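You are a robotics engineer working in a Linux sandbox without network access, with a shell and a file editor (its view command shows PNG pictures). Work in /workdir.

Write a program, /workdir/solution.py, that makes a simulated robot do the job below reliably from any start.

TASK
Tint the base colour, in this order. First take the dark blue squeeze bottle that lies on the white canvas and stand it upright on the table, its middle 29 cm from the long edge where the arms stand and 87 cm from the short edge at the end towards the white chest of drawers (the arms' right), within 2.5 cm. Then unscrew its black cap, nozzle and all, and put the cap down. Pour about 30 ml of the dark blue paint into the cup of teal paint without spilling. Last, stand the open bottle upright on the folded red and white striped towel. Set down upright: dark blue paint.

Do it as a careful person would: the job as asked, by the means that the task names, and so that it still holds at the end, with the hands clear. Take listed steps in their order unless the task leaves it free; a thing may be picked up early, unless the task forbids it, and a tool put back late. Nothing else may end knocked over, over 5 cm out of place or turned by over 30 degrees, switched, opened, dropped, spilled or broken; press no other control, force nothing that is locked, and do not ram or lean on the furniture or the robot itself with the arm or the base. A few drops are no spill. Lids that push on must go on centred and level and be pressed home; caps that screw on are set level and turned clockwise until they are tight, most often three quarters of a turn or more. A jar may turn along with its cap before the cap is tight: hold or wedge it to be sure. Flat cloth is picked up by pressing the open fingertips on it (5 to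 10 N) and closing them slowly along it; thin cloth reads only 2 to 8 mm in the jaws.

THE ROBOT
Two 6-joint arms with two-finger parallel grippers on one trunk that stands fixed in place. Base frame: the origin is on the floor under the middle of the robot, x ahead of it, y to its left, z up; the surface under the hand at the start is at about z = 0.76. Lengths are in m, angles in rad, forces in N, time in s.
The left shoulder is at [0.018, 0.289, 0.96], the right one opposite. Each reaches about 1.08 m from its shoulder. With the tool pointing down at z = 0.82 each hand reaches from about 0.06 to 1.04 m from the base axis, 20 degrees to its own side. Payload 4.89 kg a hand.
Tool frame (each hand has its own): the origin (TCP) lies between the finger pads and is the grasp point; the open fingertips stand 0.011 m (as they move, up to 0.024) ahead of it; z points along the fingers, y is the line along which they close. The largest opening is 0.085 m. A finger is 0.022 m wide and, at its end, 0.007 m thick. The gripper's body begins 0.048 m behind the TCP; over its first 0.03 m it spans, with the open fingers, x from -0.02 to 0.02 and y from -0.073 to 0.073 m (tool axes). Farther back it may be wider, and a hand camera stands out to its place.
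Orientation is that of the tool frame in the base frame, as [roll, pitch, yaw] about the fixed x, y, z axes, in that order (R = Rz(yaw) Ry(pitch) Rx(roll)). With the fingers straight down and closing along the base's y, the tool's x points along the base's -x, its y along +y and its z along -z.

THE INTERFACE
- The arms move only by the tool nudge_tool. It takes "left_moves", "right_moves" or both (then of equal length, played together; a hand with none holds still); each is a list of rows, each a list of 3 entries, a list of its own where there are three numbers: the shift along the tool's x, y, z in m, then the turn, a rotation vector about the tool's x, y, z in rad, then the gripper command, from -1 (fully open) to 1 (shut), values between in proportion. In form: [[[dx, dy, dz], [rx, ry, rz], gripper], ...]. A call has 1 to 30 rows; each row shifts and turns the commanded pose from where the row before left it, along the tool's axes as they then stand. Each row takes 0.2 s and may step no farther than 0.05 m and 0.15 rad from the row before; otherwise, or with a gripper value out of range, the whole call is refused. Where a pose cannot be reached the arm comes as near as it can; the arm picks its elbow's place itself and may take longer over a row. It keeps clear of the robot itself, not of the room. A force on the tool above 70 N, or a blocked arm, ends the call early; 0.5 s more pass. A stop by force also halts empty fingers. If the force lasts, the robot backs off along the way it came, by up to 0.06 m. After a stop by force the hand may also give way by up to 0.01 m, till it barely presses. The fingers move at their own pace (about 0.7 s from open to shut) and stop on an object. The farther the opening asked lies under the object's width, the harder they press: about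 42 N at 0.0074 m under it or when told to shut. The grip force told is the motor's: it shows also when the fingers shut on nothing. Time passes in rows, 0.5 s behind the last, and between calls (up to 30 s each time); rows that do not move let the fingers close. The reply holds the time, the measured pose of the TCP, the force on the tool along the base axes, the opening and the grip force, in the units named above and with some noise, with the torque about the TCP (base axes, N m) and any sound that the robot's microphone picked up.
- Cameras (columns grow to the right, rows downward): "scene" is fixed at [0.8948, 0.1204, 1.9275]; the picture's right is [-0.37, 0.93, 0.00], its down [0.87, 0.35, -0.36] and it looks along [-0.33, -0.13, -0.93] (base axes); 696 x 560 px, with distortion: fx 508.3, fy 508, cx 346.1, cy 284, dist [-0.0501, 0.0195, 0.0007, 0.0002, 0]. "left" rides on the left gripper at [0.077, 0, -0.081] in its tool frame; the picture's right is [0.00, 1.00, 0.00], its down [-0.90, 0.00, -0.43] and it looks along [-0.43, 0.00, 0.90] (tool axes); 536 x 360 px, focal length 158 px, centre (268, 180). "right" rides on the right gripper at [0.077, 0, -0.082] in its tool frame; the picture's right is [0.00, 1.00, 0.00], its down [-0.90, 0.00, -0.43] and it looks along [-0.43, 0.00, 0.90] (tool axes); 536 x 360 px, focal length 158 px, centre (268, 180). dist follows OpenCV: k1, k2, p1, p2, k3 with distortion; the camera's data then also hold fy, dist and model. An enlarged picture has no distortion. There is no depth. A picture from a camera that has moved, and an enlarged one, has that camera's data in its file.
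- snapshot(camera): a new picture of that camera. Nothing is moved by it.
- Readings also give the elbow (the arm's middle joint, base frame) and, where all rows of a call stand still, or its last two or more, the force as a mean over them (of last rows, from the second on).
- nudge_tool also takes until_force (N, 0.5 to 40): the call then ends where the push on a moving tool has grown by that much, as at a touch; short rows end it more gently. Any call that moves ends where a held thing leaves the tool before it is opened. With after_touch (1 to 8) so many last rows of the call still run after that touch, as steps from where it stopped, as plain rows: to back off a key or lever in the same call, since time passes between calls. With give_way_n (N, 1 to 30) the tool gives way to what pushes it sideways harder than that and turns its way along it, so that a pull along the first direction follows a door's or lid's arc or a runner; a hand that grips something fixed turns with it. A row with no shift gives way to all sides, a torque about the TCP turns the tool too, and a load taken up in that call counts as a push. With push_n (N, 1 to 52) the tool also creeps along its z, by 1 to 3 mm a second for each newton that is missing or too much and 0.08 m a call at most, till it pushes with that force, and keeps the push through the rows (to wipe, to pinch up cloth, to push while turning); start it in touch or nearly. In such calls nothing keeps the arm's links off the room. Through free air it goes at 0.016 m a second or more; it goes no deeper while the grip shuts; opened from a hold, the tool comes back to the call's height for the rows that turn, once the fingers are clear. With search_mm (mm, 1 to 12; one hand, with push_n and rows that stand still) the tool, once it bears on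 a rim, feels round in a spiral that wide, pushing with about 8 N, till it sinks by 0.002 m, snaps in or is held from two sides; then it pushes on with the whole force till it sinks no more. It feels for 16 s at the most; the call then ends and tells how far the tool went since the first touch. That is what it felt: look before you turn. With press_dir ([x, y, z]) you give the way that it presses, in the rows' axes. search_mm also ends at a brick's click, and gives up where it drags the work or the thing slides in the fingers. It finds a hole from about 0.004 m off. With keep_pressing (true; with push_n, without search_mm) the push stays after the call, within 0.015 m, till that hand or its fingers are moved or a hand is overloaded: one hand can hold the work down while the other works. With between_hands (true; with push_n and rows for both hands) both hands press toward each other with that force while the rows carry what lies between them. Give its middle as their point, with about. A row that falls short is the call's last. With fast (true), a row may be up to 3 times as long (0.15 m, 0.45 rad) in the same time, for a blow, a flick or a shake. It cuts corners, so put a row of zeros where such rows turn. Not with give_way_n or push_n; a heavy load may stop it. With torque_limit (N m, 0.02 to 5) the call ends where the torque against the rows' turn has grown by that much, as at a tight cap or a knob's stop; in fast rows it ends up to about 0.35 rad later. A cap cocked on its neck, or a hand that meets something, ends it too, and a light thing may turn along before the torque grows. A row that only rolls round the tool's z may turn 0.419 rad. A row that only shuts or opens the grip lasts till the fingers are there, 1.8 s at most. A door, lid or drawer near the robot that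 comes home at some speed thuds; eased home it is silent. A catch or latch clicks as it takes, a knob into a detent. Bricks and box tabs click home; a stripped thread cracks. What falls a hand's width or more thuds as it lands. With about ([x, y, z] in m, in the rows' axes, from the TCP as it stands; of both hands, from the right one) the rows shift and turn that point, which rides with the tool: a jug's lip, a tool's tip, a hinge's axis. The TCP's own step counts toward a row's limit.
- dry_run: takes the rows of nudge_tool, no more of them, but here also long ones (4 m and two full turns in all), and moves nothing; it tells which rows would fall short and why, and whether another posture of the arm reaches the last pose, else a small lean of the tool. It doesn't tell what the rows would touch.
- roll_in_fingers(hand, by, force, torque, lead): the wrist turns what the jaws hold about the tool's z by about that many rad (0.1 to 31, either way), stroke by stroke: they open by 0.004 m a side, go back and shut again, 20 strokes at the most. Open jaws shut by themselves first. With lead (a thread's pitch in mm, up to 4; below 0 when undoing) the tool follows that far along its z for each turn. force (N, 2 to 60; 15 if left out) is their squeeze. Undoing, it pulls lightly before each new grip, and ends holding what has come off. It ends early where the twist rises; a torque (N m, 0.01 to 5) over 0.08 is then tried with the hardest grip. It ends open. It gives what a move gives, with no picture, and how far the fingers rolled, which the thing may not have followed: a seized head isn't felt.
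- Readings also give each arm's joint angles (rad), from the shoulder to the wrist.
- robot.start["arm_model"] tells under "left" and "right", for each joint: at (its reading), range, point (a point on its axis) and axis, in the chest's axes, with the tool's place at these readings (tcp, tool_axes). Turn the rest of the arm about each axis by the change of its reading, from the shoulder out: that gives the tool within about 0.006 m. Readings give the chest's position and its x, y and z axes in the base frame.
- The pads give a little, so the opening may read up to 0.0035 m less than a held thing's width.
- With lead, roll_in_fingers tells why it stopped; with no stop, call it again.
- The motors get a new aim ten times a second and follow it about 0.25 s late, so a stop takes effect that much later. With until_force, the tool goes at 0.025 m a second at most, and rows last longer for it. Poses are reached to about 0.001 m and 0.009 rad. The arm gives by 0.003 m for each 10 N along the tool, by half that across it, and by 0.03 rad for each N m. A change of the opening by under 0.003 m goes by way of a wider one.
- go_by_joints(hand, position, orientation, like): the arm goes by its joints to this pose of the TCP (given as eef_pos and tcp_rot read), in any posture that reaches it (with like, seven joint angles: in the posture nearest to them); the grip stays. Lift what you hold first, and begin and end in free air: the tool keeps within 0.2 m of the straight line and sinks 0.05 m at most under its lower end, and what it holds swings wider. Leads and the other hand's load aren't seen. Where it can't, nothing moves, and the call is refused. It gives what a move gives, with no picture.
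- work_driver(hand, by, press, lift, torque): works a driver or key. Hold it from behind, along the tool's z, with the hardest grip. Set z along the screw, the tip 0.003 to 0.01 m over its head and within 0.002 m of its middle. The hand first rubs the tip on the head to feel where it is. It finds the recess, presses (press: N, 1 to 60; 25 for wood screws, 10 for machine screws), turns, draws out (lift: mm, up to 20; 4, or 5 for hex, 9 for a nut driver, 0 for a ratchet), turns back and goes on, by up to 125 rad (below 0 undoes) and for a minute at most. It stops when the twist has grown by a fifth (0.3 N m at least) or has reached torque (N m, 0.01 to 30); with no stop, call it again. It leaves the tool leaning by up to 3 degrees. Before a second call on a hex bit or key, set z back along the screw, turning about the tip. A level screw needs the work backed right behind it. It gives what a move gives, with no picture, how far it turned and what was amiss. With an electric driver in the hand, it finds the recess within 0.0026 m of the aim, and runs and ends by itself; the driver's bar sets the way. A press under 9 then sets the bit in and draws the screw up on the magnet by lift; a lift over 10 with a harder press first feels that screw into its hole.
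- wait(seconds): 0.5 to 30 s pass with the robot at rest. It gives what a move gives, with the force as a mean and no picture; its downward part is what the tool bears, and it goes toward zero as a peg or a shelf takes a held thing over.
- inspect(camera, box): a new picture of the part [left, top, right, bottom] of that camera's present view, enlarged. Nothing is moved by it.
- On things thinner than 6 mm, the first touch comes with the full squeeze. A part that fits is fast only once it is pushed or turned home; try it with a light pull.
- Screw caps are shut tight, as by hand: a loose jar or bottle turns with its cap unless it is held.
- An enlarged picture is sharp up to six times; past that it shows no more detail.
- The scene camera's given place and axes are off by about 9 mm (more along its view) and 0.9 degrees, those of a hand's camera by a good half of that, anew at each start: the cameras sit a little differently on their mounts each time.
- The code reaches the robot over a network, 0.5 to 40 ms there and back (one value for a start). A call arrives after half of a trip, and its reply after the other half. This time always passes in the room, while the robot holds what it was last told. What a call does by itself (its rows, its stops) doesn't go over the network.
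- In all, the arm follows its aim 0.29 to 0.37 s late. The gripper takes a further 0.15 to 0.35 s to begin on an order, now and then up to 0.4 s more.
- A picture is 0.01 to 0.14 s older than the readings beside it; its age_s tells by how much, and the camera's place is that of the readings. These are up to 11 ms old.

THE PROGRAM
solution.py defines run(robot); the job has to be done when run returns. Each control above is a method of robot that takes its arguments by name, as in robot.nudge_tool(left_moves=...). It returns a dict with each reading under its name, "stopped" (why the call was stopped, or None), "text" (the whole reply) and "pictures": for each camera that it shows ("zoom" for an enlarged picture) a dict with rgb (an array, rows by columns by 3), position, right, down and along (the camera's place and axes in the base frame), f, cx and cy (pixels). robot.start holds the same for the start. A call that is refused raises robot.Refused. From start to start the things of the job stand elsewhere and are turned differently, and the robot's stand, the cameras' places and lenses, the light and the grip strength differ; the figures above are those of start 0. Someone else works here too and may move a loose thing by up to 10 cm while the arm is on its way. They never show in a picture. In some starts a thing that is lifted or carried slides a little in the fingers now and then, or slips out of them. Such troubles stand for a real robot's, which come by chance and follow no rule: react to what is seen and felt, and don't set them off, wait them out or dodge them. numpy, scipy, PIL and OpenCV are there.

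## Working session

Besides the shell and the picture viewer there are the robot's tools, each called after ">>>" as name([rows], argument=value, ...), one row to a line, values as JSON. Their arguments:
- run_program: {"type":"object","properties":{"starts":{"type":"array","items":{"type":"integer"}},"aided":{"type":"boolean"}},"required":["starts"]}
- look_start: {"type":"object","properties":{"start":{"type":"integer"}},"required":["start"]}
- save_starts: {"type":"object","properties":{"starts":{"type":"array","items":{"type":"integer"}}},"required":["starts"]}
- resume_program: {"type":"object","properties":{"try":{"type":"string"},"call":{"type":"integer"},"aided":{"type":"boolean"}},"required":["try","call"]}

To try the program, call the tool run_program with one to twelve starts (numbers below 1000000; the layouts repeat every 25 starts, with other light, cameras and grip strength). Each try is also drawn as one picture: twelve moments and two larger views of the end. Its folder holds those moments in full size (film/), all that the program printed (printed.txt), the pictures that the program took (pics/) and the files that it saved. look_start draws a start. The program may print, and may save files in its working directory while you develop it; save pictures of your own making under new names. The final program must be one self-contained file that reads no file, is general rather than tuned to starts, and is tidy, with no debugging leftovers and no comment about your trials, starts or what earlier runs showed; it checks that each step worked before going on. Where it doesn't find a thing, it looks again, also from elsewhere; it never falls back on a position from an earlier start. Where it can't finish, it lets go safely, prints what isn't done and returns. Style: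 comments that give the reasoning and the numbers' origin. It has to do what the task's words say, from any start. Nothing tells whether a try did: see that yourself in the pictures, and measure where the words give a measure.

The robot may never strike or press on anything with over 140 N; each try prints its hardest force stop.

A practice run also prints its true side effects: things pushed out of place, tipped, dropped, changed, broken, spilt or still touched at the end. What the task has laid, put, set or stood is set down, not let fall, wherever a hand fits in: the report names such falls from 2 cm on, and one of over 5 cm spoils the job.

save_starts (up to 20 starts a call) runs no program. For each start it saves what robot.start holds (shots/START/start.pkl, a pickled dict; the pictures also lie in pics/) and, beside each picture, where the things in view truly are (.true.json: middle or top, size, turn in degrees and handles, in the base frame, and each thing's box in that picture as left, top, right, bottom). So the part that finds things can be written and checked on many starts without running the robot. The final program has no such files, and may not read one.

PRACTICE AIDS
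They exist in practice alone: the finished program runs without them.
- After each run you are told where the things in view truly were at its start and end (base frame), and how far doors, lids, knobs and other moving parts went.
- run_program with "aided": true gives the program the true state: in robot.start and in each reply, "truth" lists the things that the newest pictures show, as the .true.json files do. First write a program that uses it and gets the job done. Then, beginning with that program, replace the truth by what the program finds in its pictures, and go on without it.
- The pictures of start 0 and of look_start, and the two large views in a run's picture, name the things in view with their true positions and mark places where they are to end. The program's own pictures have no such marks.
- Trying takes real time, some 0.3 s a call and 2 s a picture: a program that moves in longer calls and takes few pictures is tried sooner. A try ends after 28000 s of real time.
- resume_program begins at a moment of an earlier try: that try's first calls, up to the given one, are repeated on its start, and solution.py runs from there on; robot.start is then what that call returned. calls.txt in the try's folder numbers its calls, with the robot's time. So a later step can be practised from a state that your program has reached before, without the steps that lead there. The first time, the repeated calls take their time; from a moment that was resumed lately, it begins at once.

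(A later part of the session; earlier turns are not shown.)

>>> run_program(starts=[0,1,4,5,6,7,8,9,10,11,12,13], aided=true)

```text
start 0: the program ran to its end; ended at 180 s after 106 calls; force stops 0; side effects: none; picture: runs/018_start0/film.png
truly, at the start (base frame, m): dark blue paint bottle middle [0.926, -0.041, 0.87], turned -92.0 degrees; table middle top [0.755, 0.05, 0.76], turned -90.0 degrees; paint cup middle [0.553, -0.346, 0.816], turned -87.0 degrees; folded tea towel middle [0.65, 0.181, 0.768], turned -136.0 degrees
truly, at the end (base frame, m): dark blue paint bottle middle [0.647, 0.177, 0.837], turned -124.0 degrees; table middle top [0.755, 0.05, 0.76], turned -90.0 degrees; paint cup middle [0.553, -0.346, 0.816], turned -87.0 degrees; folded tea towel middle [0.65, 0.181, 0.768], turned -136.0 degrees; gold paint bottle middle [0.923, 0.097, 0.87], turned -91.0 degrees; teal paint bottle middle [0.924, 0.142, 0.87], turned -91.0 degrees; cream paint bottle middle [0.924, 0.053, 0.87], turned -91.0 degrees; green paint bottle middle [0.923, 0.009, 0.87], turned -91.0 degrees; gold paint bottle cap middle [0.98, 0.096, 0.87], turned -91.0 degrees; teal paint bottle cap middle [0.981, 0.141, 0.87], turned -91.0 degrees; cream paint bottle cap middle [0.981, 0.052, 0.87], turned -91.0 degrees; green paint bottle cap middle [0.98, 0.008, 0.87], turned -91.0 degrees; gold paint bottle nozzle middle [0.998, 0.096, 0.87], turned to 0.0 degrees (shut 0.0, open 180.0); teal paint bottle nozzle middle [0.999, 0.14, 0.87], turned to 0.0 degrees (shut 0.0, open 180.0); cream paint bottle nozzle middle [0.999, 0.052, 0.87], turned to 0.0 degrees (shut 0.0, open 180.0); green paint bottle nozzle middle [0.998, 0.007, 0.87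], turned to 0.0 degrees (shut 0.0, open 180.0)
truly, parts that move: white paint scale tare button slides from 0 (shut) to 2 (open) mm: -0 at the start, -0 to -0 on the way, -0 at the end; teal paint bottle nozzle turns from 0 (shut) to 180 (open) degrees: 0 at the start, 0 to 0 on the way, 0 at the end; gold paint bottle nozzle turns from 0 (shut) to 180 (open) degrees: -0 at the start, -0 to -0 on the way, 0 at the end; cream paint bottle nozzle turns from 0 (shut) to 180 (open) degrees: 0 at the start, 0 to 0 on the way, 0 at the end; green paint bottle nozzle turns from 0 (shut) to 180 (open) degrees: 0 at the start, 0 to 0 on the way, 0 at the end; dark blue paint bottle nozzle turns from 0 (shut) to 180 (open) degrees: 0 at the start, 0 to 0 on the way, 0 at the end

start 1: the program ran to its end; ended at 187 s after 103 calls; force stops 0; side effects: none; picture: runs/018_start1/film.png
truly, at the start (base frame, m): dark blue paint bottle middle [0.876, -0.041, 0.87], turned -92.0 degrees; table middle top [0.705, 0.05, 0.76], turned -90.0 degrees; paint cup middle [0.52, -0.274, 0.816], turned 4.0 degrees; folded tea towel middle [0.502, 0.26, 0.768], turned -84.0 degrees; teal paint bottle middle [0.874, 0.142, 0.87], turned -91.0 degrees; gold paint bottle middle [0.873, 0.097, 0.87], turned -91.0 degrees
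truly, at the end (base frame, m): dark blue paint bottle middle [0.497, 0.259, 0.837], turned -138.0 degrees; table middle top [0.705, 0.05, 0.76], turned -90.0 degrees; paint cup middle [0.52, -0.274, 0.816], turned 4.0 degrees; folded tea towel middle [0.502, 0.26, 0.768], turned -84.0 degrees; dark blue paint bottle nozzle middle [0.705, 0.139, 0.785], turned to 0.0 degrees (shut 0.0, open 180.0); dark blue paint bottle cap middle [0.705, 0.139, 0.767], turned -117.0 degrees; teal paint bottle middle [0.874, 0.142, 0.87], turned -91.0 degrees; gold paint bottle middle [0.873, 0.097, 0.87], turned -91.0 degrees; cream paint bottle middle [0.874, 0.053, 0.87], turned -91.0 degrees; green paint bottle middle [0.873, 0.009, 0.87], turned -91.0 degrees
truly, parts that move: white paint scale tare button slides from 0 (shut) to 2 (open) mm: -0 at the start, -0 to -0 on the way, -0 at the end; dark blue paint bottle nozzle turns from 0 (shut) to 180 (open) degrees: 0 at the start, 0 to 0 on the way, 0 at the end; green paint bottle nozzle turns from 0 (shut) to 180 (open) degrees: 0 at the start, 0 to 0 on the way, 0 at the end; cream paint bottle nozzle turns from 0 (shut) to 180 (open) degrees: 0 at the start, 0 to 0 on the way, 0 at the end; gold paint bottle nozzle turns from 0 (shut) to 180 (open) degrees: -0 at the start, -0 to -0 on the way, 0 at the end; teal paint bottle nozzle turns from 0 (shut) to 180 (open) degrees: 0 at the start, 0 to 0 on the way, 0 at the end

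start 4: the program ran to its end; ended at 188 s after 103 calls; force stops 0; side effects: none; picture: runs/018_start4/film.png
truly, at the start (base frame, m): dark blue paint bottle middle [0.876, -0.04, 0.87], turned -92.0 degrees; table middle top [0.705, 0.05, 0.76], turned -90.0 degrees; paint cup middle [0.453, -0.4, 0.816], turned -24.0 degrees; folded tea towel middle [0.507, 0.333, 0.768], turned -72.0 degrees; teal paint bottle middle [0.874, 0.142, 0.87], turned -91.0 degrees; gold paint bottle middle [0.873, 0.098, 0.87], turned -91.0 degrees
truly, at the end (base frame, m): dark blue paint bottle middle [0.507, 0.313, 0.837], turned -21.0 degrees; table middle top [0.705, 0.05, 0.76], turned -90.0 degrees; paint cup middle [0.454, -0.396, 0.816], turned -24.0 degrees; folded tea towel middle [0.507, 0.333, 0.768], turned -72.0 degrees; dark blue paint bottle nozzle middle [0.702, 0.135, 0.785], turned to 0.0 degrees (shut 0.0, open 180.0); dark blue paint bottle cap middle [0.702, 0.135, 0.767], turned -29.0 degrees; teal paint bottle middle [0.874, 0.142, 0.87], turned -91.0 degrees; gold paint bottle middle [0.873, 0.098, 0.87], turned -91.0 degrees
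truly, parts that move: white paint scale tare button slides from 0 (shut) to 2 (open) mm: -0 at the start, -0 to -0 on the way, -0 at the end; dark blue paint bottle nozzle turns from 0 (shut) to 180 (open) degrees: 0 at the start, 0 to 0 on the way, 0 at the end; green paint bottle nozzle turns from 0 (shut) to 180 (open) degrees: 0 at the start, 0 to 0 on the way, 0 at the end; cream paint bottle nozzle turns from 0 (shut) to 180 (open) degrees: 0 at the start, 0 to 0 on the way, 0 at the end; gold paint bottle nozzle turns from 0 (shut) to 180 (open) degrees: -0 at the start, -0 to -0 on the way, 0 at the end; teal paint bottle nozzle turns from 0 (shut) to 180 (open) degrees: 0 at the start, 0 to 0 on the way, 0 at the end

start 5: the program ran to its end; ended at 186 s after 101 calls; force stops 0; side effects: none; picture: runs/018_start5/film.png
truly, at the start (base frame, m): dark blue paint bottle middle [0.876, 0.009, 0.87], turned -92.0 degrees; table middle top [0.705, 0.1, 0.76], turned -90.0 degrees; paint cup middle [0.607, -0.173, 0.816], turned -111.0 degrees; folded tea towel middle [0.47, 0.307, 0.768], turned 154.0 degrees; teal paint bottle middle [0.874, 0.192, 0.87], turned -91.0 degrees
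truly, at the end (base frame, m): dark blue paint bottle middle [0.468, 0.305, 0.837], turned -149.0 degrees; table middle top [0.705, 0.1, 0.76], turned -90.0 degrees; paint cup middle [0.607, -0.173, 0.816], turned -111.0 degrees; folded tea towel middle [0.47, 0.307, 0.768], turned 154.0 degrees; dark blue paint bottle nozzle middle [0.704, 0.182, 0.785], turned to 0.0 degrees (shut 0.0, open 180.0); dark blue paint bottle cap middle [0.704, 0.182, 0.767], turned 137.0 degrees; teal paint bottle middle [0.874, 0.192, 0.87], turned -91.0 degrees; gold paint bottle middle [0.873, 0.147, 0.87], turned -91.0 degrees; cream paint bottle middle [0.874, 0.103, 0.87], turned -91.0 degrees
truly, parts that move: white paint scale tare button slides from 0 (shut) to 2 (open) mm: -0 at the start, -0 to -0 on the way, -0 at the end; dark blue paint bottle nozzle turns from 0 (shut) to 180 (open) degrees: 0 at the start, 0 to 0 on the way, 0 at the end; green paint bottle nozzle turns from 0 (shut) to 180 (open) degrees: 0 at the start, 0 to 0 on the way, 0 at the end; cream paint bottle nozzle turns from 0 (shut) to 180 (open) degrees: 0 at the start, 0 to 0 on the way, 0 at the end; gold paint bottle nozzle turns from 0 (shut) to 180 (open) degrees: -0 at the start, -0 to -0 on the way, 0 at the end; teal paint bottle nozzle turns from 0 (shut) to 180 (open) degrees: 0 at the start, 0 to 0 on the way, 0 at the end

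start 6: the program ran to its end; ended at 153 s after 90 calls; force stops 0; side effects: navy bottle is still touched; picture: runs/018_start6/film.png
truly, at the start (base frame, m): dark blue paint bottle middle [0.876, -0.091, 0.87], turned -92.0 degrees; table middle top [0.705, 0.0, 0.76], turned -90.0 degrees; paint cup middle [0.424, -0.395, 0.816], turned 27.0 degrees; folded tea towel middle [0.455, 0.09, 0.768], turned -11.0 degrees
truly, at the end (base frame, m): dark blue paint bottle middle [0.668, -0.042, 0.85], turned -27.0 degrees; table middle top [0.705, 0.0, 0.76], turned -90.0 degrees; paint cup middle [0.424, -0.395, 0.816], turned 27.0 degrees; folded tea towel middle [0.455, 0.09, 0.768], turned -11.0 degrees; dark blue paint bottle nozzle middle [0.703, 0.082, 0.785], turned to 0.0 degrees (shut 0.0, open 180.0); dark blue paint bottle cap middle [0.703, 0.082, 0.767], turned -21.0 degrees; green paint bottle middle [0.873, -0.041, 0.87], turned -91.0 degrees; cream paint bottle middle [0.874, 0.003, 0.87], turned -91.0 degrees; gold paint bottle middle [0.873, 0.047, 0.87], turned -91.0 degrees; teal paint bottle middle [0.874, 0.092, 0.87], turned -91.0 degrees; green paint bottle cap middle [0.93, -0.042, 0.87], turned -91.0 degrees; cream paint bottle cap middle [0.931, 0.002, 0.87], turned -91.0 degrees; gold paint bottle cap middle [0.93, 0.046, 0.87], turned -91.0 degrees; green paint bottle nozzle middle [0.948, -0.043, 0.87], turned to 0.0 degrees (shut 0.0, open 180.0); canvas middle [0.95, 0.0, 0.83], turned -90.0 degrees; cream paint bottle nozzle middle [0.949, 0.002, 0.87], turned to 0.0 degrees (shut 0.0, open 180.0)
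truly, parts that move: white paint scale tare button slides from 0 (shut) to 2 (open) mm: -0 at the start, -0 to -0 on the way, -0 at the end; dark blue paint bottle nozzle turns from 0 (shut) to 180 (open) degrees: 0 at the start, 0 to 0 on the way, 0 at the end; green paint bottle nozzle turns from 0 (shut) to 180 (open) degrees: 0 at the start, 0 to 0 on the way, 0 at the end; cream paint bottle nozzle turns from 0 (shut) to 180 (open) degrees: 0 at the start, 0 to 0 on the way, 0 at the end; gold paint bottle nozzle turns from 0 (shut) to 180 (open) degrees: -0 at the start, -0 to -0 on the way, 0 at the end; teal paint bottle nozzle turns from 0 (shut) to 180 (open) degrees: 0 at the start, 0 to 0 on the way, 0 at the end

start 7: the program ran to its end; ended at 181 s after 102 calls; force stops 0; side effects: none; picture: runs/018_start7/film.png
truly, at the start (base frame, m): dark blue paint bottle middle [0.876, 0.009, 0.87], turned -92.0 degrees; table middle top [0.705, 0.1, 0.76], turned -90.0 degrees; paint cup middle [0.549, -0.34, 0.816], turned -46.0 degrees; folded tea towel middle [0.503, 0.373, 0.768], turned 170.0 degrees; teal paint bottle middle [0.874, 0.192, 0.87], turned -91.0 degrees; gold paint bottle middle [0.873, 0.147, 0.87], turned -91.0 degrees; cream paint bottle middle [0.874, 0.103, 0.87], turned -91.0 degrees
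truly, at the end (base frame, m): dark blue paint bottle middle [0.501, 0.368, 0.837], turned -90.0 degrees; table middle top [0.705, 0.1, 0.76], turned -90.0 degrees; paint cup middle [0.549, -0.34, 0.816], turned -46.0 degrees; folded tea towel middle [0.503, 0.373, 0.768], turned 170.0 degrees; dark blue paint bottle nozzle middle [0.704, 0.182, 0.785], turned to 0.0 degrees (shut 0.0, open 180.0); dark blue paint bottle cap middle [0.704, 0.182, 0.767], turned 172.0 degrees; teal paint bottle middle [0.874, 0.192, 0.87], turned -91.0 degrees; gold paint bottle middle [0.873, 0.147, 0.87], turned -91.0 degrees; cream paint bottle middle [0.874, 0.103, 0.87], turned -91.0 degrees
truly, parts that move: white paint scale tare button slides from 0 (shut) to 2 (open) mm: -0 at the start, -0 to -0 on the way, -0 at the end; dark blue paint bottle nozzle turns from 0 (shut) to 180 (open) degrees: 0 at the start, 0 to 0 on the way, 0 at the end; green paint bottle nozzle turns from 0 (shut) to 180 (open) degrees: 0 at the start, 0 to 0 on the way, 0 at the end; cream paint bottle nozzle turns from 0 (shut) to 180 (open) degrees: 0 at the start, 0 to 0 on the way, 0 at the end; gold paint bottle nozzle turns from 0 (shut) to 180 (open) degrees: -0 at the start, -0 to -0 on the way, 0 at the end; teal paint bottle nozzle turns from 0 (shut) to 180 (open) degrees: 0 at the start, 0 to 0 on the way, 0 at the end

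start 8: the program ran to its end; ended at 181 s after 101 calls; force stops 0; side effects: none; picture: runs/018_start8/film.png
truly, at the start (base frame, m): dark blue paint bottle middle [0.876, -0.091, 0.87], turned -92.0 degrees; table middle top [0.705, 0.0, 0.76], turned -90.0 degrees; paint cup middle [0.546, -0.271, 0.816], turned 151.0 degrees; folded tea towel middle [0.555, 0.149, 0.768], turned 157.0 degrees; teal paint bottle middle [0.874, 0.092, 0.87], turned -91.0 degrees; gold paint bottle middle [0.873, 0.047, 0.87], turned -91.0 degrees
truly, at the end (base frame, m): dark blue paint bottle middle [0.553, 0.146, 0.837], turned 1.0 degrees; table middle top [0.705, 0.0, 0.76], turned -90.0 degrees; paint cup middle [0.546, -0.271, 0.816], turned 151.0 degrees; folded tea towel middle [0.555, 0.149, 0.768], turned 157.0 degrees; dark blue paint bottle nozzle middle [0.705, 0.088, 0.785], turned to 0.0 degrees (shut 0.0, open 180.0); dark blue paint bottle cap middle [0.705, 0.088, 0.767], turned -6.0 degrees; teal paint bottle middle [0.874, 0.092, 0.87], turned -91.0 degrees; gold paint bottle middle [0.873, 0.047, 0.87], turned -91.0 degrees; cream paint bottle middle [0.874, 0.003, 0.87], turned -91.0 degrees; green paint bottle middle [0.873, -0.041, 0.87], turned -91.0 degrees; teal paint bottle cap middle [0.931, 0.091, 0.87], turned -91.0 degrees; gold paint bottle cap middle [0.93, 0.046, 0.87], turned -91.0 degrees; cream paint bottle cap middle [0.931, 0.002, 0.87], turned -91.0 degrees; teal paint bottle nozzle middle [0.949, 0.09, 0.87], turned to 0.0 degrees (shut 0.0, open 180.0); gold paint bottle nozzle middle [0.948, 0.046, 0.87], turned to 0.0 degrees (shut 0.0, open 180.0); green paint bottle cap middle [0.93, -0.042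, 0.87], turned -91.0 degrees
truly, parts that move: white paint scale tare button slides from 0 (shut) to 2 (open) mm: -0 at the start, -0 to -0 on the way, -0 at the end; teal paint bottle nozzle turns from 0 (shut) to 180 (open) degrees: 0 at the start, 0 to 0 on the way, 0 at the end; gold paint bottle nozzle turns from 0 (shut) to 180 (open) degrees: -0 at the start, -0 to -0 on the way, 0 at the end; dark blue paint bottle nozzle turns from 0 (shut) to 180 (open) degrees: 0 at the start, 0 to 0 on the way, 0 at the end; green paint bottle nozzle turns from 0 (shut) to 180 (open) degrees: 0 at the start, 0 to 0 on the way, 0 at the end; cream paint bottle nozzle turns from 0 (shut) to 180 (open) degrees: 0 at the start, 0 to 0 on the way, 0 at the end

start 9: the program ran to its end; ended at 171 s after 102 calls; force stops 0; side effects: none; picture: runs/018_start9/film.png
truly, at the start (base frame, m): dark blue paint bottle middle [0.876, -0.041, 0.87], turned -92.0 degrees; table middle top [0.705, 0.05, 0.76], turned -90.0 degrees; paint cup middle [0.435, -0.287, 0.816], turned 33.0 degrees; folded tea towel middle [0.573, 0.16, 0.768], turned -166.0 degrees; stand cup middle [0.837, -0.375, 0.786], turned -10.0 degrees
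truly, at the end (base frame, m): dark blue paint bottle middle [0.567, 0.158, 0.837], turned -16.0 degrees; table middle top [0.705, 0.05, 0.76], turned -90.0 degrees; paint cup middle [0.435, -0.287, 0.816], turned 33.0 degrees; folded tea towel middle [0.573, 0.16, 0.768], turned -166.0 degrees; gold paint bottle middle [0.873, 0.097, 0.87], turned -91.0 degrees; teal paint bottle middle [0.874, 0.142, 0.87], turned -91.0 degrees; cream paint bottle middle [0.874, 0.053, 0.87], turned -91.0 degrees; green paint bottle middle [0.873, 0.009, 0.87], turned -91.0 degrees; gold paint bottle cap middle [0.93, 0.096, 0.87], turned -91.0 degrees; teal paint bottle cap middle [0.931, 0.141, 0.87], turned -91.0 degrees; cream paint bottle cap middle [0.931, 0.052, 0.87], turned -91.0 degrees; green paint bottle cap middle [0.93, 0.008, 0.87], turned -91.0 degrees; gold paint bottle nozzle middle [0.949, 0.096, 0.87], turned to 0.0 degrees (shut 0.0, open 180.0); teal paint bottle nozzle middle [0.949, 0.14, 0.87], turned to 0.0 degrees (shut 0.0, open 180.0); cream paint bottle nozzle middle [0.95, 0.052, 0.87], turned to 0.0 degrees (shut 0.0, open 180.0); green paint bottle nozzle middle [0.948, 0.007, 0.87], turned to 0.0 degrees (shut 0.0, open 180.0)
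truly, parts that move: white paint scale tare button slides from 0 (shut) to 2 (open) mm: -0 at the start, -0 to -0 on the way, -0 at the end; teal paint bottle nozzle turns from 0 (shut) to 180 (open) degrees: 0 at the start, 0 to 0 on the way, 0 at the end; gold paint bottle nozzle turns from 0 (shut) to 180 (open) degrees: -0 at the start, -0 to -0 on the way, 0 at the end; cream paint bottle nozzle turns from 0 (shut) to 180 (open) degrees: 0 at the start, 0 to 0 on the way, 0 at the end; green paint bottle nozzle turns from 0 (shut) to 180 (open) degrees: 0 at the start, 0 to 0 on the way, 0 at the end; dark blue paint bottle nozzle turns from 0 (shut) to 180 (open) degrees: 0 at the start, 0 to 0 on the way, 0 at the end

start 10: the program ran to its end; ended at 180 s after 103 calls; force stops 0; side effects: none; picture: runs/018_start10/film.png
truly, at the start (base frame, m): dark blue paint bottle middle [0.876, -0.091, 0.87], turned -92.0 degrees; table middle top [0.705, 0.0, 0.76], turned -90.0 degrees; paint cup middle [0.467, -0.399, 0.816], turned -60.0 degrees; folded tea towel middle [0.531, 0.101, 0.768], turned 125.0 degrees
truly, at the end (base frame, m): dark blue paint bottle middle [0.527, 0.105, 0.837], turned -35.0 degrees; table middle top [0.705, 0.0, 0.76], turned -90.0 degrees; paint cup middle [0.467, -0.399, 0.816], turned -60.0 degrees; folded tea towel middle [0.531, 0.101, 0.768], turned 125.0 degrees; dark blue paint bottle nozzle middle [0.703, 0.08, 0.785], turned to 0.0 degrees (shut 0.0, open 180.0); dark blue paint bottle cap middle [0.703, 0.08, 0.767], turned -29.0 degrees; gold paint bottle middle [0.873, 0.047, 0.87], turned -91.0 degrees; cream paint bottle middle [0.874, 0.003, 0.87], turned -91.0 degrees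; teal paint bottle middle [0.874, 0.092, 0.87], turned -91.0 degrees; green paint bottle middle [0.873, -0.041, 0.87], turned -91.0 degrees; gold paint bottle cap middle [0.93, 0.046, 0.87], turned -91.0 degrees; cream paint bottle cap middle [0.931, 0.002, 0.87], turned -91.0 degrees; teal paint bottle cap middle [0.931, 0.091, 0.87], turned -91.0 degrees; green paint bottle cap middle [0.93, -0.042, 0.87], turned -91.0 degrees; gold paint bottle nozzle middle [0.948, 0.046, 0.87], turned to 0.0 degrees (shut 0.0, open 180.0); cream paint bottle nozzle middle [0.95, 0.002, 0.87], turned to 0.0 degrees (shut 0.0, open 180.0)
truly, parts that move: white paint scale tare button slides from 0 (shut) to 2 (open) mm: -0 at the start, -0 to -0 on the way, -0 at the end; teal paint bottle nozzle turns from 0 (shut) to 180 (open) degrees: 0 at the start, 0 to 0 on the way, 0 at the end; gold paint bottle nozzle turns from 0 (shut) to 180 (open) degrees: -0 at the start, -0 to -0 on the way, 0 at the end; cream paint bottle nozzle turns from 0 (shut) to 180 (open) degrees: 0 at the start, 0 to 0 on the way, 0 at the end; dark blue paint bottle nozzle turns from 0 (shut) to 180 (open) degrees: 0 at the start, 0 to 0 on the way, 0 at the end; green paint bottle nozzle turns from 0 (shut) to 180 (open) degrees: 0 at the start, 0 to 0 on the way, 0 at the end

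start 11: the program ran to its end; ended at 182 s after 105 calls; force stops 0; side effects: none; picture: runs/018_start11/film.png
truly, at the start (base frame, m): dark blue paint bottle middle [0.876, -0.091, 0.87], turned -92.0 degrees; table middle top [0.705, 0.0, 0.76], turned -90.0 degrees; paint cup middle [0.541, -0.477, 0.816], turned -9.0 degrees; folded tea towel middle [0.467, 0.346, 0.768], turned -157.0 degrees
truly, at the end (base frame, m): dark blue paint bottle middle [0.465, 0.344, 0.837], turned -79.0 degrees; table middle top [0.705, 0.0, 0.76], turned -90.0 degrees; paint cup middle [0.541, -0.477, 0.816], turned -9.0 degrees; folded tea towel middle [0.467, 0.346, 0.768], turned -157.0 degrees; dark blue paint bottle nozzle middle [0.703, 0.087, 0.785], turned to 0.0 degrees (shut 0.0, open 180.0); dark blue paint bottle cap middle [0.703, 0.087, 0.767], turned -73.0 degrees
truly, parts that move: white paint scale tare button slides from 0 (shut) to 2 (open) mm: -0 at the start, -0 to -0 on the way, -0 at the end; dark blue paint bottle nozzle turns from 0 (shut) to 180 (open) degrees: 0 at the start, 0 to 0 on the way, 0 at the end; green paint bottle nozzle turns from 0 (shut) to 180 (open) degrees: 0 at the start, 0 to 0 on the way, 0 at the end; cream paint bottle nozzle turns from 0 (shut) to 180 (open) degrees: 0 at the start, 0 to 0 on the way, 0 at the end; gold paint bottle nozzle turns from 0 (shut) to 180 (open) degrees: -0 at the start, -0 to -0 on the way, 0 at the end; teal paint bottle nozzle turns from 0 (shut) to 180 (open) degrees: 0 at the start, 0 to 0 on the way, 0 at the end

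start 12: the program ran to its end; ended at 181 s after 104 calls; force stops 0; side effects: none; picture: runs/018_start12/film.png
truly, at the start (base frame, m): dark blue paint bottle middle [0.876, -0.041, 0.87], turned -92.0 degrees; table middle top [0.705, 0.05, 0.76], turned -90.0 degrees; paint cup middle [0.518, -0.316, 0.816], turned 44.0 degrees; folded tea towel middle [0.569, 0.252, 0.768], turned 83.0 degrees; teal paint bottle middle [0.874, 0.142, 0.87], turned -91.0 degrees; gold paint bottle middle [0.873, 0.097, 0.87], turned -91.0 degrees; cream paint bottle middle [0.874, 0.053, 0.87], turned -91.0 degrees; teal paint bottle cap middle [0.931, 0.141, 0.87], turned -91.0 degrees; teal paint bottle nozzle middle [0.949, 0.14, 0.87], turned to 0.0 degrees (shut 0.0, open 180.0); gold paint bottle cap middle [0.93, 0.096, 0.87], turned -91.0 degrees; green paint bottle middle [0.873, 0.009, 0.87], turned -91.0 degrees; gold paint bottle nozzle middle [0.949, 0.096, 0.87], turned to -0.0 degrees (shut 0.0, open 180.0); cream paint bottle cap middle [0.931, 0.052, 0.87], turned -91.0 degrees; stand cup middle [0.838, 0.473, 0.786], turned -80.0 degrees; cream paint bottle nozzle middle [0.95, 0.052, 0.87], turned to 0.0 degrees (shut 0.0, open 180.0); green paint bottle cap middle [0.93, 0.008, 0.87], turned -91.0 degrees
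truly, at the end (base frame, m): dark blue paint bottle middle [0.572, 0.251, 0.837], turned -130.0 degrees; table middle top [0.705, 0.05, 0.76], turned -90.0 degrees; paint cup middle [0.518, -0.316, 0.816], turned 44.0 degrees; folded tea towel middle [0.569, 0.252, 0.768], turned 83.0 degrees; dark blue paint bottle nozzle middle [0.705, 0.134, 0.785], turned to 0.0 degrees (shut 0.0, open 180.0); dark blue paint bottle cap middle [0.705, 0.134, 0.767], turned -107.0 degrees; teal paint bottle middle [0.874, 0.142, 0.87], turned -91.0 degrees; gold paint bottle middle [0.873, 0.097, 0.87], turned -91.0 degrees; cream paint bottle middle [0.874, 0.053, 0.87], turned -91.0 degrees; green paint bottle middle [0.873, 0.009, 0.87], turned -91.0 degrees; teal paint bottle cap middle [0.931, 0.141, 0.87], turned -91.0 degrees; gold paint bottle cap middle [0.93, 0.096, 0.87], turned -91.0 degrees; teal paint bottle nozzle middle [0.949, 0.14, 0.87], turned to 0.0 degrees (shut 0.0, open 180.0); cream paint bottle cap middle [0.931, 0.052, 0.87], turned -91.0 degrees; gold paint bottle nozzle middle [0.948, 0.096, 0.87], turned to 0.0 degrees (shut 0.0, open 180.0); stand cup middle [0.838, 0.473, 0.786], turned -80.0 degrees
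truly, parts that move: teal paint bottle nozzle turns from 0 (shut) to 180 (open) degrees: 0 at the start, 0 to 0 on the way, 0 at the end; gold paint bottle nozzle turns from 0 (shut) to 180 (open) degrees: -0 at the start, -0 to -0 on the way, 0 at the end; cream paint bottle nozzle turns from 0 (shut) to 180 (open) degrees: 0 at the start, 0 to 0 on the way, 0 at the end; white paint scale tare button slides from 0 (shut) to 2 (open) mm: -0 at the start, -0 to -0 on the way, -0 at the end; dark blue paint bottle nozzle turns from 0 (shut) to 180 (open) degrees: 0 at the start, 0 to 0 on the way, 0 at the end; green paint bottle nozzle turns from 0 (shut) to 180 (open) degrees: 0 at the start, 0 to 0 on the way, 0 at the end

start 13: the program ran to its end; ended at 183 s after 103 calls; force stops 0; side effects: none; picture: runs/018_start13/film.png
truly, at the start (base frame, m): dark blue paint bottle middle [0.826, 0.009, 0.87], turned -92.0 degrees; table middle top [0.655, 0.1, 0.76], turned -90.0 degrees; paint cup middle [0.411, -0.346, 0.816], turned 177.0 degrees; folded tea towel middle [0.459, 0.374, 0.768], turned -140.0 degrees; stand cup middle [0.787, -0.325, 0.786], turned -10.0 degrees; teal paint bottle middle [0.824, 0.192, 0.87], turned -91.0 degrees; gold paint bottle middle [0.823, 0.147, 0.87], turned -91.0 degrees; green paint bottle middle [0.823, 0.059, 0.87], turned -91.0 degrees; cream paint bottle middle [0.824, 0.103, 0.87], turned -91.0 degrees; teal paint bottle cap middle [0.881, 0.191, 0.87], turned -91.0 degrees; dark blue paint bottle cap middle [0.883, 0.008, 0.87], turned -92.0 degrees; teal paint bottle nozzle middle [0.899, 0.19, 0.87], turned to 0.0 degrees (shut 0.0, open 180.0); dark blue paint bottle nozzle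 middle [0.901, 0.007, 0.87], turned to 0.0 degrees (shut 0.0, open 180.0); gold paint bottle cap middle [0.88, 0.146, 0.87], turned -91.0 degrees
truly, at the end (base frame, m): dark blue paint bottle middle [0.455, 0.371, 0.837], turned -33.0 degrees; table middle top [0.655, 0.1, 0.76], turned -90.0 degrees; paint cup middle [0.411, -0.346, 0.816], turned 177.0 degrees; folded tea towel middle [0.459, 0.374, 0.768], turned -140.0 degrees; dark blue paint bottle nozzle middle [0.655, 0.182, 0.785], turned to 0.0 degrees (shut 0.0, open 180.0); dark blue paint bottle cap middle [0.655, 0.182, 0.767], turned -27.0 degrees; teal paint bottle middle [0.824, 0.192, 0.87], turned -91.0 degrees; gold paint bottle middle [0.823, 0.147, 0.87], turned -91.0 degrees; cream paint bottle middle [0.824, 0.103, 0.87], turned -91.0 degrees
truly, parts that move: teal paint bottle nozzle turns from 0 (shut) to 180 (open) degrees: 0 at the start, 0 to 0 on the way, 0 at the end; dark blue paint bottle nozzle turns from 0 (shut) to 180 (open) degrees: 0 at the start, 0 to 0 on the way, 0 at the end; white paint scale tare button slides from 0 (shut) to 2 (open) mm: -0 at the start, -0 to -0 on the way, -0 at the end; green paint bottle nozzle turns from 0 (shut) to 180 (open) degrees: 0 at the start, 0 to 0 on the way, 0 at the end; cream paint bottle nozzle turns from 0 (shut) to 180 (open) degrees: 0 at the start, 0 to 0 on the way, 0 at the end; gold paint bottle nozzle turns from 0 (shut) to 180 (open) degrees: -0 at the start, -0 to -0 on the way, 0 at the end
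```

```bash
cd /workdir; for s in 0 1 4 5 6 7 8 9 10 11 12 13; do echo "== $s"; grep -E '!!|again|Stopped|Trace|Error|glance.*False|dry heading|^mark' runs/018_start$s/log.txt | sed -E 's/ +/ /g; s/\[[^]]*0\.76 *\]//' | cut -c1-150; done
```

```text
== 0
 !! #45 nudge_tool t 55.1 HOLD right [-0. 0. 0.] -> [-0.5 0.2 3.7] tilt 8 yaw -46.0 gaps 0.0848 0.0433
 !! #46 nudge_tool t 60.5 HOLD right [-0.5 0.2 3.7] -> [14.2 -0.6 15.9] tilt 13 yaw -104.0 gaps 0.0848 0.0433
 glance#53 cup left False  err [ 1.6 -0.8]
 !! #72 nudge_tool t 117.1 dark blue paint bottle cap [719. 5. 923.] -> [545. 52. 793.] tilt 1 yaw -100.0 gaps 0.0235 0.0435
 !! #73 nudge_tool t 120.8 dark blue paint bottle cap [545. 52. 793.] -> [548. 53. 767.] tilt 1 yaw -100.0 gaps 0.0235 0.0435
 dry heading 110.0 81 0.16081842176258918 0.5204463993306059
 !! #92 nudge_tool t 161.3 stand cup [ 887. -375. 786.] -> [888. 473. 786.] tilt 180 yaw -80.0 gaps 0.0853 0.0435
 !! #93 inspect t 161.3 stand cup [888. 473. 786.] -> [ 887. -375. 786.] tilt 180 yaw -10.0 gaps 0.0853 0.0435
 !! #93 inspect t 161.3 stand cup [ 887. -375. 786.] -> [888. 473. 786.] tilt 180 yaw -80.0 gaps 0.0853 0.0435
 !! #94 inspect t 161.3 stand cup [888. 473. 786.] -> [ 887. -375. 786.] tilt 180 yaw -10.0 gaps 0.0853 0.0435
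 !! #94 inspect t 161.3 stand cup [ 887. -375. 786.] -> [888. 473. 786.] tilt 180 yaw -80.0 gaps 0.0853 0.0435
 glance#98 cup left False  err [-5.5 20.3]
 !! #101 nudge_tool t 171.1 HOLD right [ 0. -0. -0.] -> [ 3.1 0. -2.9] tilt 0 yaw -124.0 gaps 0.0853 0.0435
mark  [7.4 5.6] t 179.5
== 1
 !! #69 nudge_tool t 123.2 dark blue paint bottle cap [671. 13. 922.] -> [702. 139. 792.] tilt 0 yaw -117.0 gaps 0.0238 0.0436
 !! #70 nudge_tool t 126.8 dark blue paint bottle cap [702. 139. 792.] -> [705. 139. 767.] tilt 0 yaw -117.0 gaps 0.0238 0.0436
 dry heading 110.0 81 0.3086271873949706 0.6426245619680275
 !! #92 nudge_tool t 174.7 stand cup [ 837. -375. 786.] -> [838. 473. 786.] tilt 180 yaw -80.0 gaps 0.085 0.0436
 glance#95 cup left False  err [ 0.6 -1.2]
mark  [ 4.8 12.9] t 186.8
== 4
 !! #69 nudge_tool t 118.9 dark blue paint bottle cap [669. 8. 922.] -> [703. 132. 792.] tilt 1 yaw -29.0 gaps 0.0232 0.0435
 !! #70 nudge_tool t 122.4 dark blue paint bottle cap [703. 132. 792.] -> [702. 135. 767.] tilt 1 yaw -29.0 gaps 0.0232 0.0435
 !! #79 nudge_tool t 139.1 HOLD right [ 0. -0. -0.] -> [17.7 -0. 7.4] tilt 0 yaw -31.0 gaps 0.0853 0.0432
 !! #81 nudge_tool t 151.8 HOLD right [17.7 -0. 7.4] -> [27.2 -0.3 8.2] tilt 0 yaw 10.0 gaps 0.0853 0.0432
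 !! #86 nudge_tool t 159.9 paint cup [ 453. -400. 816.] -> [ 454. -396. 816.] tilt 0 yaw -24.0 gaps 0.0853 0.0427
 dry heading 130.0 63 -0.6947253730197248 0.3287027626618439
 !! #92 nudge_tool t 174.7 HOLD right [27.2 -0.3 8.2] -> [28.8 0.1 7.6] tilt 6 yaw -10.0 gaps 0.0853 0.0427
 !! #93 nudge_tool t 180.8 HOLD right [28.8 0.1 7.6] -> [31.5 0.4 14.1] tilt 11 yaw -29.0 gaps 0.0853 0.043
 !! #93 nudge_tool t 180.8 stand cup [ 838. -375. 786.] -> [838. 473. 786.] tilt 180 yaw -80.0 gaps 0.0853 0.043
 glance#95 cup left False  err [-0.3 -0.3]
mark  [4.1 7.8] t 188.3
== 5
 !! #69 nudge_tool t 127.2 dark blue paint bottle cap [670. 54. 924.] -> [703. 182. 791.] tilt 0 yaw 137.0 gaps 0.0234 0.043
 !! #70 nudge_tool t 130.8 dark blue paint bottle cap [703. 182. 791.] -> [704. 182. 767.] tilt 0 yaw 137.0 gaps 0.0234 0.043
 dry heading 90.0 81 -0.13085194103408584 0.2750997572741697
 !! #91 nudge_tool t 175.7 stand cup [ 837. -325. 786.] -> [838. 523. 786.] tilt 180 yaw -80.0 gaps 0.0853 0.043
 glance#93 cup left False  err [-5.7 17.4]
mark  [4.8 5.2] t 185.7
== 6
 !! #63 nudge_tool t 86.7 HOLD right [ 0. 0. -0.] -> [ 2.7 -0.2 -3.1] tilt 0 yaw -27.0 gaps 0.0234 0.0431
 !! #68 nudge_tool t 115.8 dark blue paint bottle cap [669. -43. 924.] -> [703. 82. 791.] tilt 1 yaw -21.0 gaps 0.0234 0.0431
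 !! #69 nudge_tool t 119.2 dark blue paint bottle cap [703. 82. 791.] -> [703. 82. 767.] tilt 1 yaw -21.0 gaps 0.0234 0.0431
There is no clear way to pour; trying again.
There is no clear way to pour; trying again.
There is no clear way to pour; trying again.
There is no clear way to pour; trying again.
There is no clear way to pour; trying again.
Stopped, because it went wrong five times. Not done: pour the paint, stand the bottle on the towel.
mark  [4.5 5.8] t 153.2
== 7
 !! #32 nudge_tool t 38.1 HOLD right [0. 0. 0.] -> [-0.7 -0.5 7. ] tilt 1 yaw -50.0 gaps 0.0853 0.043
 glance#51 cup left False  err [-0.8 0.5]
 !! #68 nudge_tool t 119.2 dark blue paint bottle cap [671. 56. 922.] -> [704. 182. 794.] tilt 0 yaw 172.0 gaps 0.0234 0.0438
 !! #69 nudge_tool t 122.9 dark blue paint bottle cap [704. 182. 794.] -> [704. 182. 767.] tilt 1 yaw 172.0 gaps 0.0234 0.0438
 !! #78 nudge_tool t 144.3 HOLD right [ 0. -0. -0.] -> [ 3.9 0.3 -2.7] tilt 0 yaw -71.0 gaps 0.0852 0.0435
 dry heading 110.0 81 0.3330745093960125 0.16742844298575957
 !! #91 nudge_tool t 171.3 HOLD right [ 3.9 0.3 -2.7] -> [13.5 -0.5 -1.3] tilt 2 yaw -90.0 gaps 0.0852 0.0428
 !! #91 nudge_tool t 171.3 stand cup [ 837. -325. 786.] -> [838. 523. 786.] tilt 180 yaw -80.0 gaps 0.0852 0.0428
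 glance#93 cup left False  err [-3.1 21.7]
mark  [5.6 6.4] t 180.8
== 8
 !! #68 nudge_tool t 120.1 dark blue paint bottle cap [670. -38. 924.] -> [703. 85. 788.] tilt 1 yaw -6.0 gaps 0.0233 0.0429
 !! #69 nudge_tool t 123.4 dark blue paint bottle cap [703. 85. 788.] -> [705. 88. 767.] tilt 1 yaw -6.0 gaps 0.0233 0.0429
 !! #79 nudge_tool t 149.6 HOLD right [ 0. -0. -0.] -> [ 8.6 -0.2 -0.9] tilt 2 yaw -9.0 gaps 0.0853 0.0429
 dry heading 110.0 81 0.03819154811317444 0.644867321321239
 !! #87 nudge_tool t 162.2 stand cup [ 837. -425. 786.] -> [838. 423. 786.] tilt 180 yaw -80.0 gaps 0.0853 0.0429
 !! #88 inspect t 162.2 stand cup [838. 423. 786.] -> [ 837. -425. 786.] tilt 180 yaw -10.0 gaps 0.0853 0.0429
 !! #88 inspect t 162.2 stand cup [ 837. -425. 786.] -> [838. 423. 786.] tilt 180 yaw -80.0 gaps 0.0853 0.0429
 !! #89 inspect t 162.2 stand cup [838. 423. 786.] -> [ 837. -425. 786.] tilt 180 yaw -10.0 gaps 0.0853 0.0429
 !! #89 inspect t 162.2 stand cup [ 837. -425. 786.] -> [838. 423. 786.] tilt 180 yaw -80.0 gaps 0.0853 0.0429
mark  [ 5.9 11.6] t 181.0
== 9
 glance#14 towel left False None err False
 !! #32 nudge_tool t 38.4 HOLD right [-0. -0. 0.] -> [-2.5 -0.5 7.3] tilt 7 yaw -46.0 gaps 0.0851 0.0433
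 !! #45 nudge_tool t 58.9 HOLD right [-0. 0. -0.] -> [21.7 0. 14.1] tilt 1 yaw -32.0 gaps 0.0851 0.0436
 !! #63 nudge_tool t 81.8 HOLD right [ 0. -0. -0.] -> [ 0.9 -0.6 -3.9] tilt 0 yaw -31.0 gaps 0.0232 0.0431
 !! #68 nudge_tool t 111.3 dark blue paint bottle cap [667. 11. 923.] -> [494. -39. 922.] tilt 0 yaw -25.0 gaps 0.0232 0.0431
 !! #69 nudge_tool t 116.8 dark blue paint bottle cap [494. -39. 922.] -> [495. -38. 798.] tilt 0 yaw -147.0 gaps 0.0232 0.0431
 !! #70 nudge_tool t 120.5 dark blue paint bottle cap [495. -38. 798.] -> [494. -39. 771.] tilt 0 yaw -148.0 gaps 0.0232 0.0431
 !! #71 nudge_tool t 121.8 dark blue paint bottle cap [494. -39. 771.] -> [494. -39. 767.] tilt 0 yaw -148.0 gaps 0.0447 0.0431
 dry heading 130.0 64 0.19596895862297242 0.0694964278995441
 !! #87 nudge_tool t 153.3 stand cup [ 837. -375. 786.] -> [838. 473. 786.] tilt 180 yaw -80.0 gaps 0.0851 0.0431
 !! #88 inspect t 153.3 stand cup [838. 473. 786.] -> [ 837. -375. 786.] tilt 180 yaw -10.0 gaps 0.0851 0.0431
 !! #88 inspect t 153.3 stand cup [ 837. -375. 786.] -> [838. 473. 786.] tilt 180 yaw -80.0 gaps 0.0851 0.0431
 glance#88 cup left False  err [0.7 1.3]
 !! #89 inspect t 153.3 stand cup [838. 473. 786.] -> [ 837. -375. 786.] tilt 180 yaw -10.0 gaps 0.0851 0.0431
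 !! #89 inspect t 153.3 stand cup [ 837. -375. 786.] -> [838. 473. 786.] tilt 180 yaw -80.0 gaps 0.0851 0.0431
 !! #90 inspect t 153.3 stand cup [838. 473. 786.] -> [ 837. -375. 786.] tilt 180 yaw -10.0 gaps 0.0851 0.0431
 !! #90 inspect t 153.3 stand cup [ 837. -375. 786.] -> [838. 473. 786.] tilt 180 yaw -80.0 gaps 0.0851 0.0431
 !! #91 nudge_tool t 159.8 HOLD right [ 0.9 -0.6 -3.9] -> [ 5.1 0.2 -2.9] tilt 1 yaw -16.0 gaps 0.0851 0.0431
 glance#94 cup left False  err [0.7 1.3]
 glance#95 cup None False  err [0.7 1.3]
mark  [2.4 8.3] t 171.3
== 10
 glance#14 towel left False None err False
 !! #69 nudge_tool t 116.0 dark blue paint bottle cap [669. -45. 923.] -> [703. 82. 790.] tilt 0 yaw -29.0 gaps 0.0232 0.0435
 !! #70 nudge_tool t 119.4 dark blue paint bottle cap [703. 82. 790.] -> [704. 80. 767.] tilt 0 yaw -29.0 gaps 0.0232 0.0435
 dry heading 130.0 81 0.5531455012826363 0.43786472756490946
 glance#95 cup left False  err [ 6.4 19.5]
mark  [4.3 6. ] t 179.7
== 11
 glance#50 cup left False  err [-2.7 2.4]
 !! #59 nudge_tool t 76.4 HOLD right [ 0. 0. -0.] -> [ 1.7 0.4 -4. ] tilt 0 yaw -78.0 gaps 0.0377 0.0438
 !! #69 nudge_tool t 111.8 dark blue paint bottle cap [666. -37. 923.] -> [700. 85. 792.] tilt 1 yaw -73.0 gaps 0.0234 0.0438
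 !! #70 nudge_tool t 115.2 dark blue paint bottle cap [700. 85. 792.] -> [703. 87. 767.] tilt 1 yaw -73.0 gaps 0.0234 0.0438
 glance#77 cup left False  err [-2.7 2.4]
 dry heading 110.0 81 0.17375575395926188 0.314012388385495
 !! #95 nudge_tool t 172.2 stand cup [ 837. -425. 786.] -> [838. 423. 786.] tilt 180 yaw -80.0 gaps 0.0852 0.0438
 glance#97 cup left False  err [2.5 0.4]
mark  [ 2.7 11.9] t 181.5
== 12
 !! #5 nudge_tool t 6.0 stand cup [838. 473. 786.] -> [ 837. -375. 786.] tilt 180 yaw -10.0 gaps 0.0853 0.085
 !! #15 nudge_tool t 15.5 stand cup [ 837. -375. 786.] -> [838. 473. 786.] tilt 180 yaw -80.0 gaps 0.0853 0.085
 !! #16 inspect t 15.5 stand cup [838. 473. 786.] -> [ 837. -375. 786.] tilt 180 yaw -10.0 gaps 0.0853 0.085
 !! #16 inspect t 15.5 stand cup [ 837. -375. 786.] -> [838. 473. 786.] tilt 180 yaw -80.0 gaps 0.0853 0.085
 !! #17 nudge_tool t 19.6 stand cup [838. 473. 786.] -> [ 837. -375. 786.] tilt 180 yaw -10.0 gaps 0.0853 0.085
 glance#51 cup left False  err [ 5.5 -15.5]
 !! #70 nudge_tool t 118.3 dark blue paint bottle cap [669. 9. 923.] -> [705. 134. 790.] tilt 0 yaw -108.0 gaps 0.023 0.043
 !! #71 nudge_tool t 121.7 dark blue paint bottle cap [705. 134. 790.] -> [705. 134. 767.] tilt 0 yaw -107.0 gaps 0.023 0.043
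 dry heading 110.0 81 -0.07052654756741095 0.721758050618401
 !! #89 nudge_tool t 161.9 stand cup [ 837. -375. 786.] -> [838. 473. 786.] tilt 180 yaw -80.0 gaps 0.0851 0.043
 !! #90 inspect t 161.9 stand cup [838. 473. 786.] -> [ 837. -375. 786.] tilt 180 yaw -10.0 gaps 0.0851 0.043
 !! #90 inspect t 161.9 stand cup [ 837. -375. 786.] -> [838. 473. 786.] tilt 180 yaw -80.0 gaps 0.0851 0.043
 !! #91 inspect t 161.9 stand cup [838. 473. 786.] -> [ 837. -375. 786.] tilt 180 yaw -10.0 gaps 0.0851 0.043
 !! #91 inspect t 161.9 stand cup [ 837. -375. 786.] -> [838. 473. 786.] tilt 180 yaw -80.0 gaps 0.0851 0.043
 !! #92 nudge_tool t 166.3 HOLD right [ 0. -0. 0.] -> [10.9 0.3 3.5] tilt 1 yaw -120.0 gaps 0.0851 0.043
 glance#95 cup left False  err [ -2.7 -13.9]
mark  [6. 9.4] t 181.0
== 13
 !! #69 nudge_tool t 116.0 dark blue paint bottle cap [621. 58. 922.] -> [655. 182. 791.] tilt 0 yaw -27.0 gaps 0.0232 0.0431
 !! #70 nudge_tool t 119.8 dark blue paint bottle cap [655. 182. 791.] -> [655. 182. 767.] tilt 0 yaw -27.0 gaps 0.0232 0.0431
 dry heading 130.0 81 0.11525855928417056 0.4110301318714348
 !! #93 nudge_tool t 173.1 stand cup [ 787. -325. 786.] -> [788. 523. 786.] tilt 180 yaw -80.0 gaps 0.0853 0.0431
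 glance#95 cup left False  err [0.5 1.6]
mark  [7. 6.5] t 182.6
```

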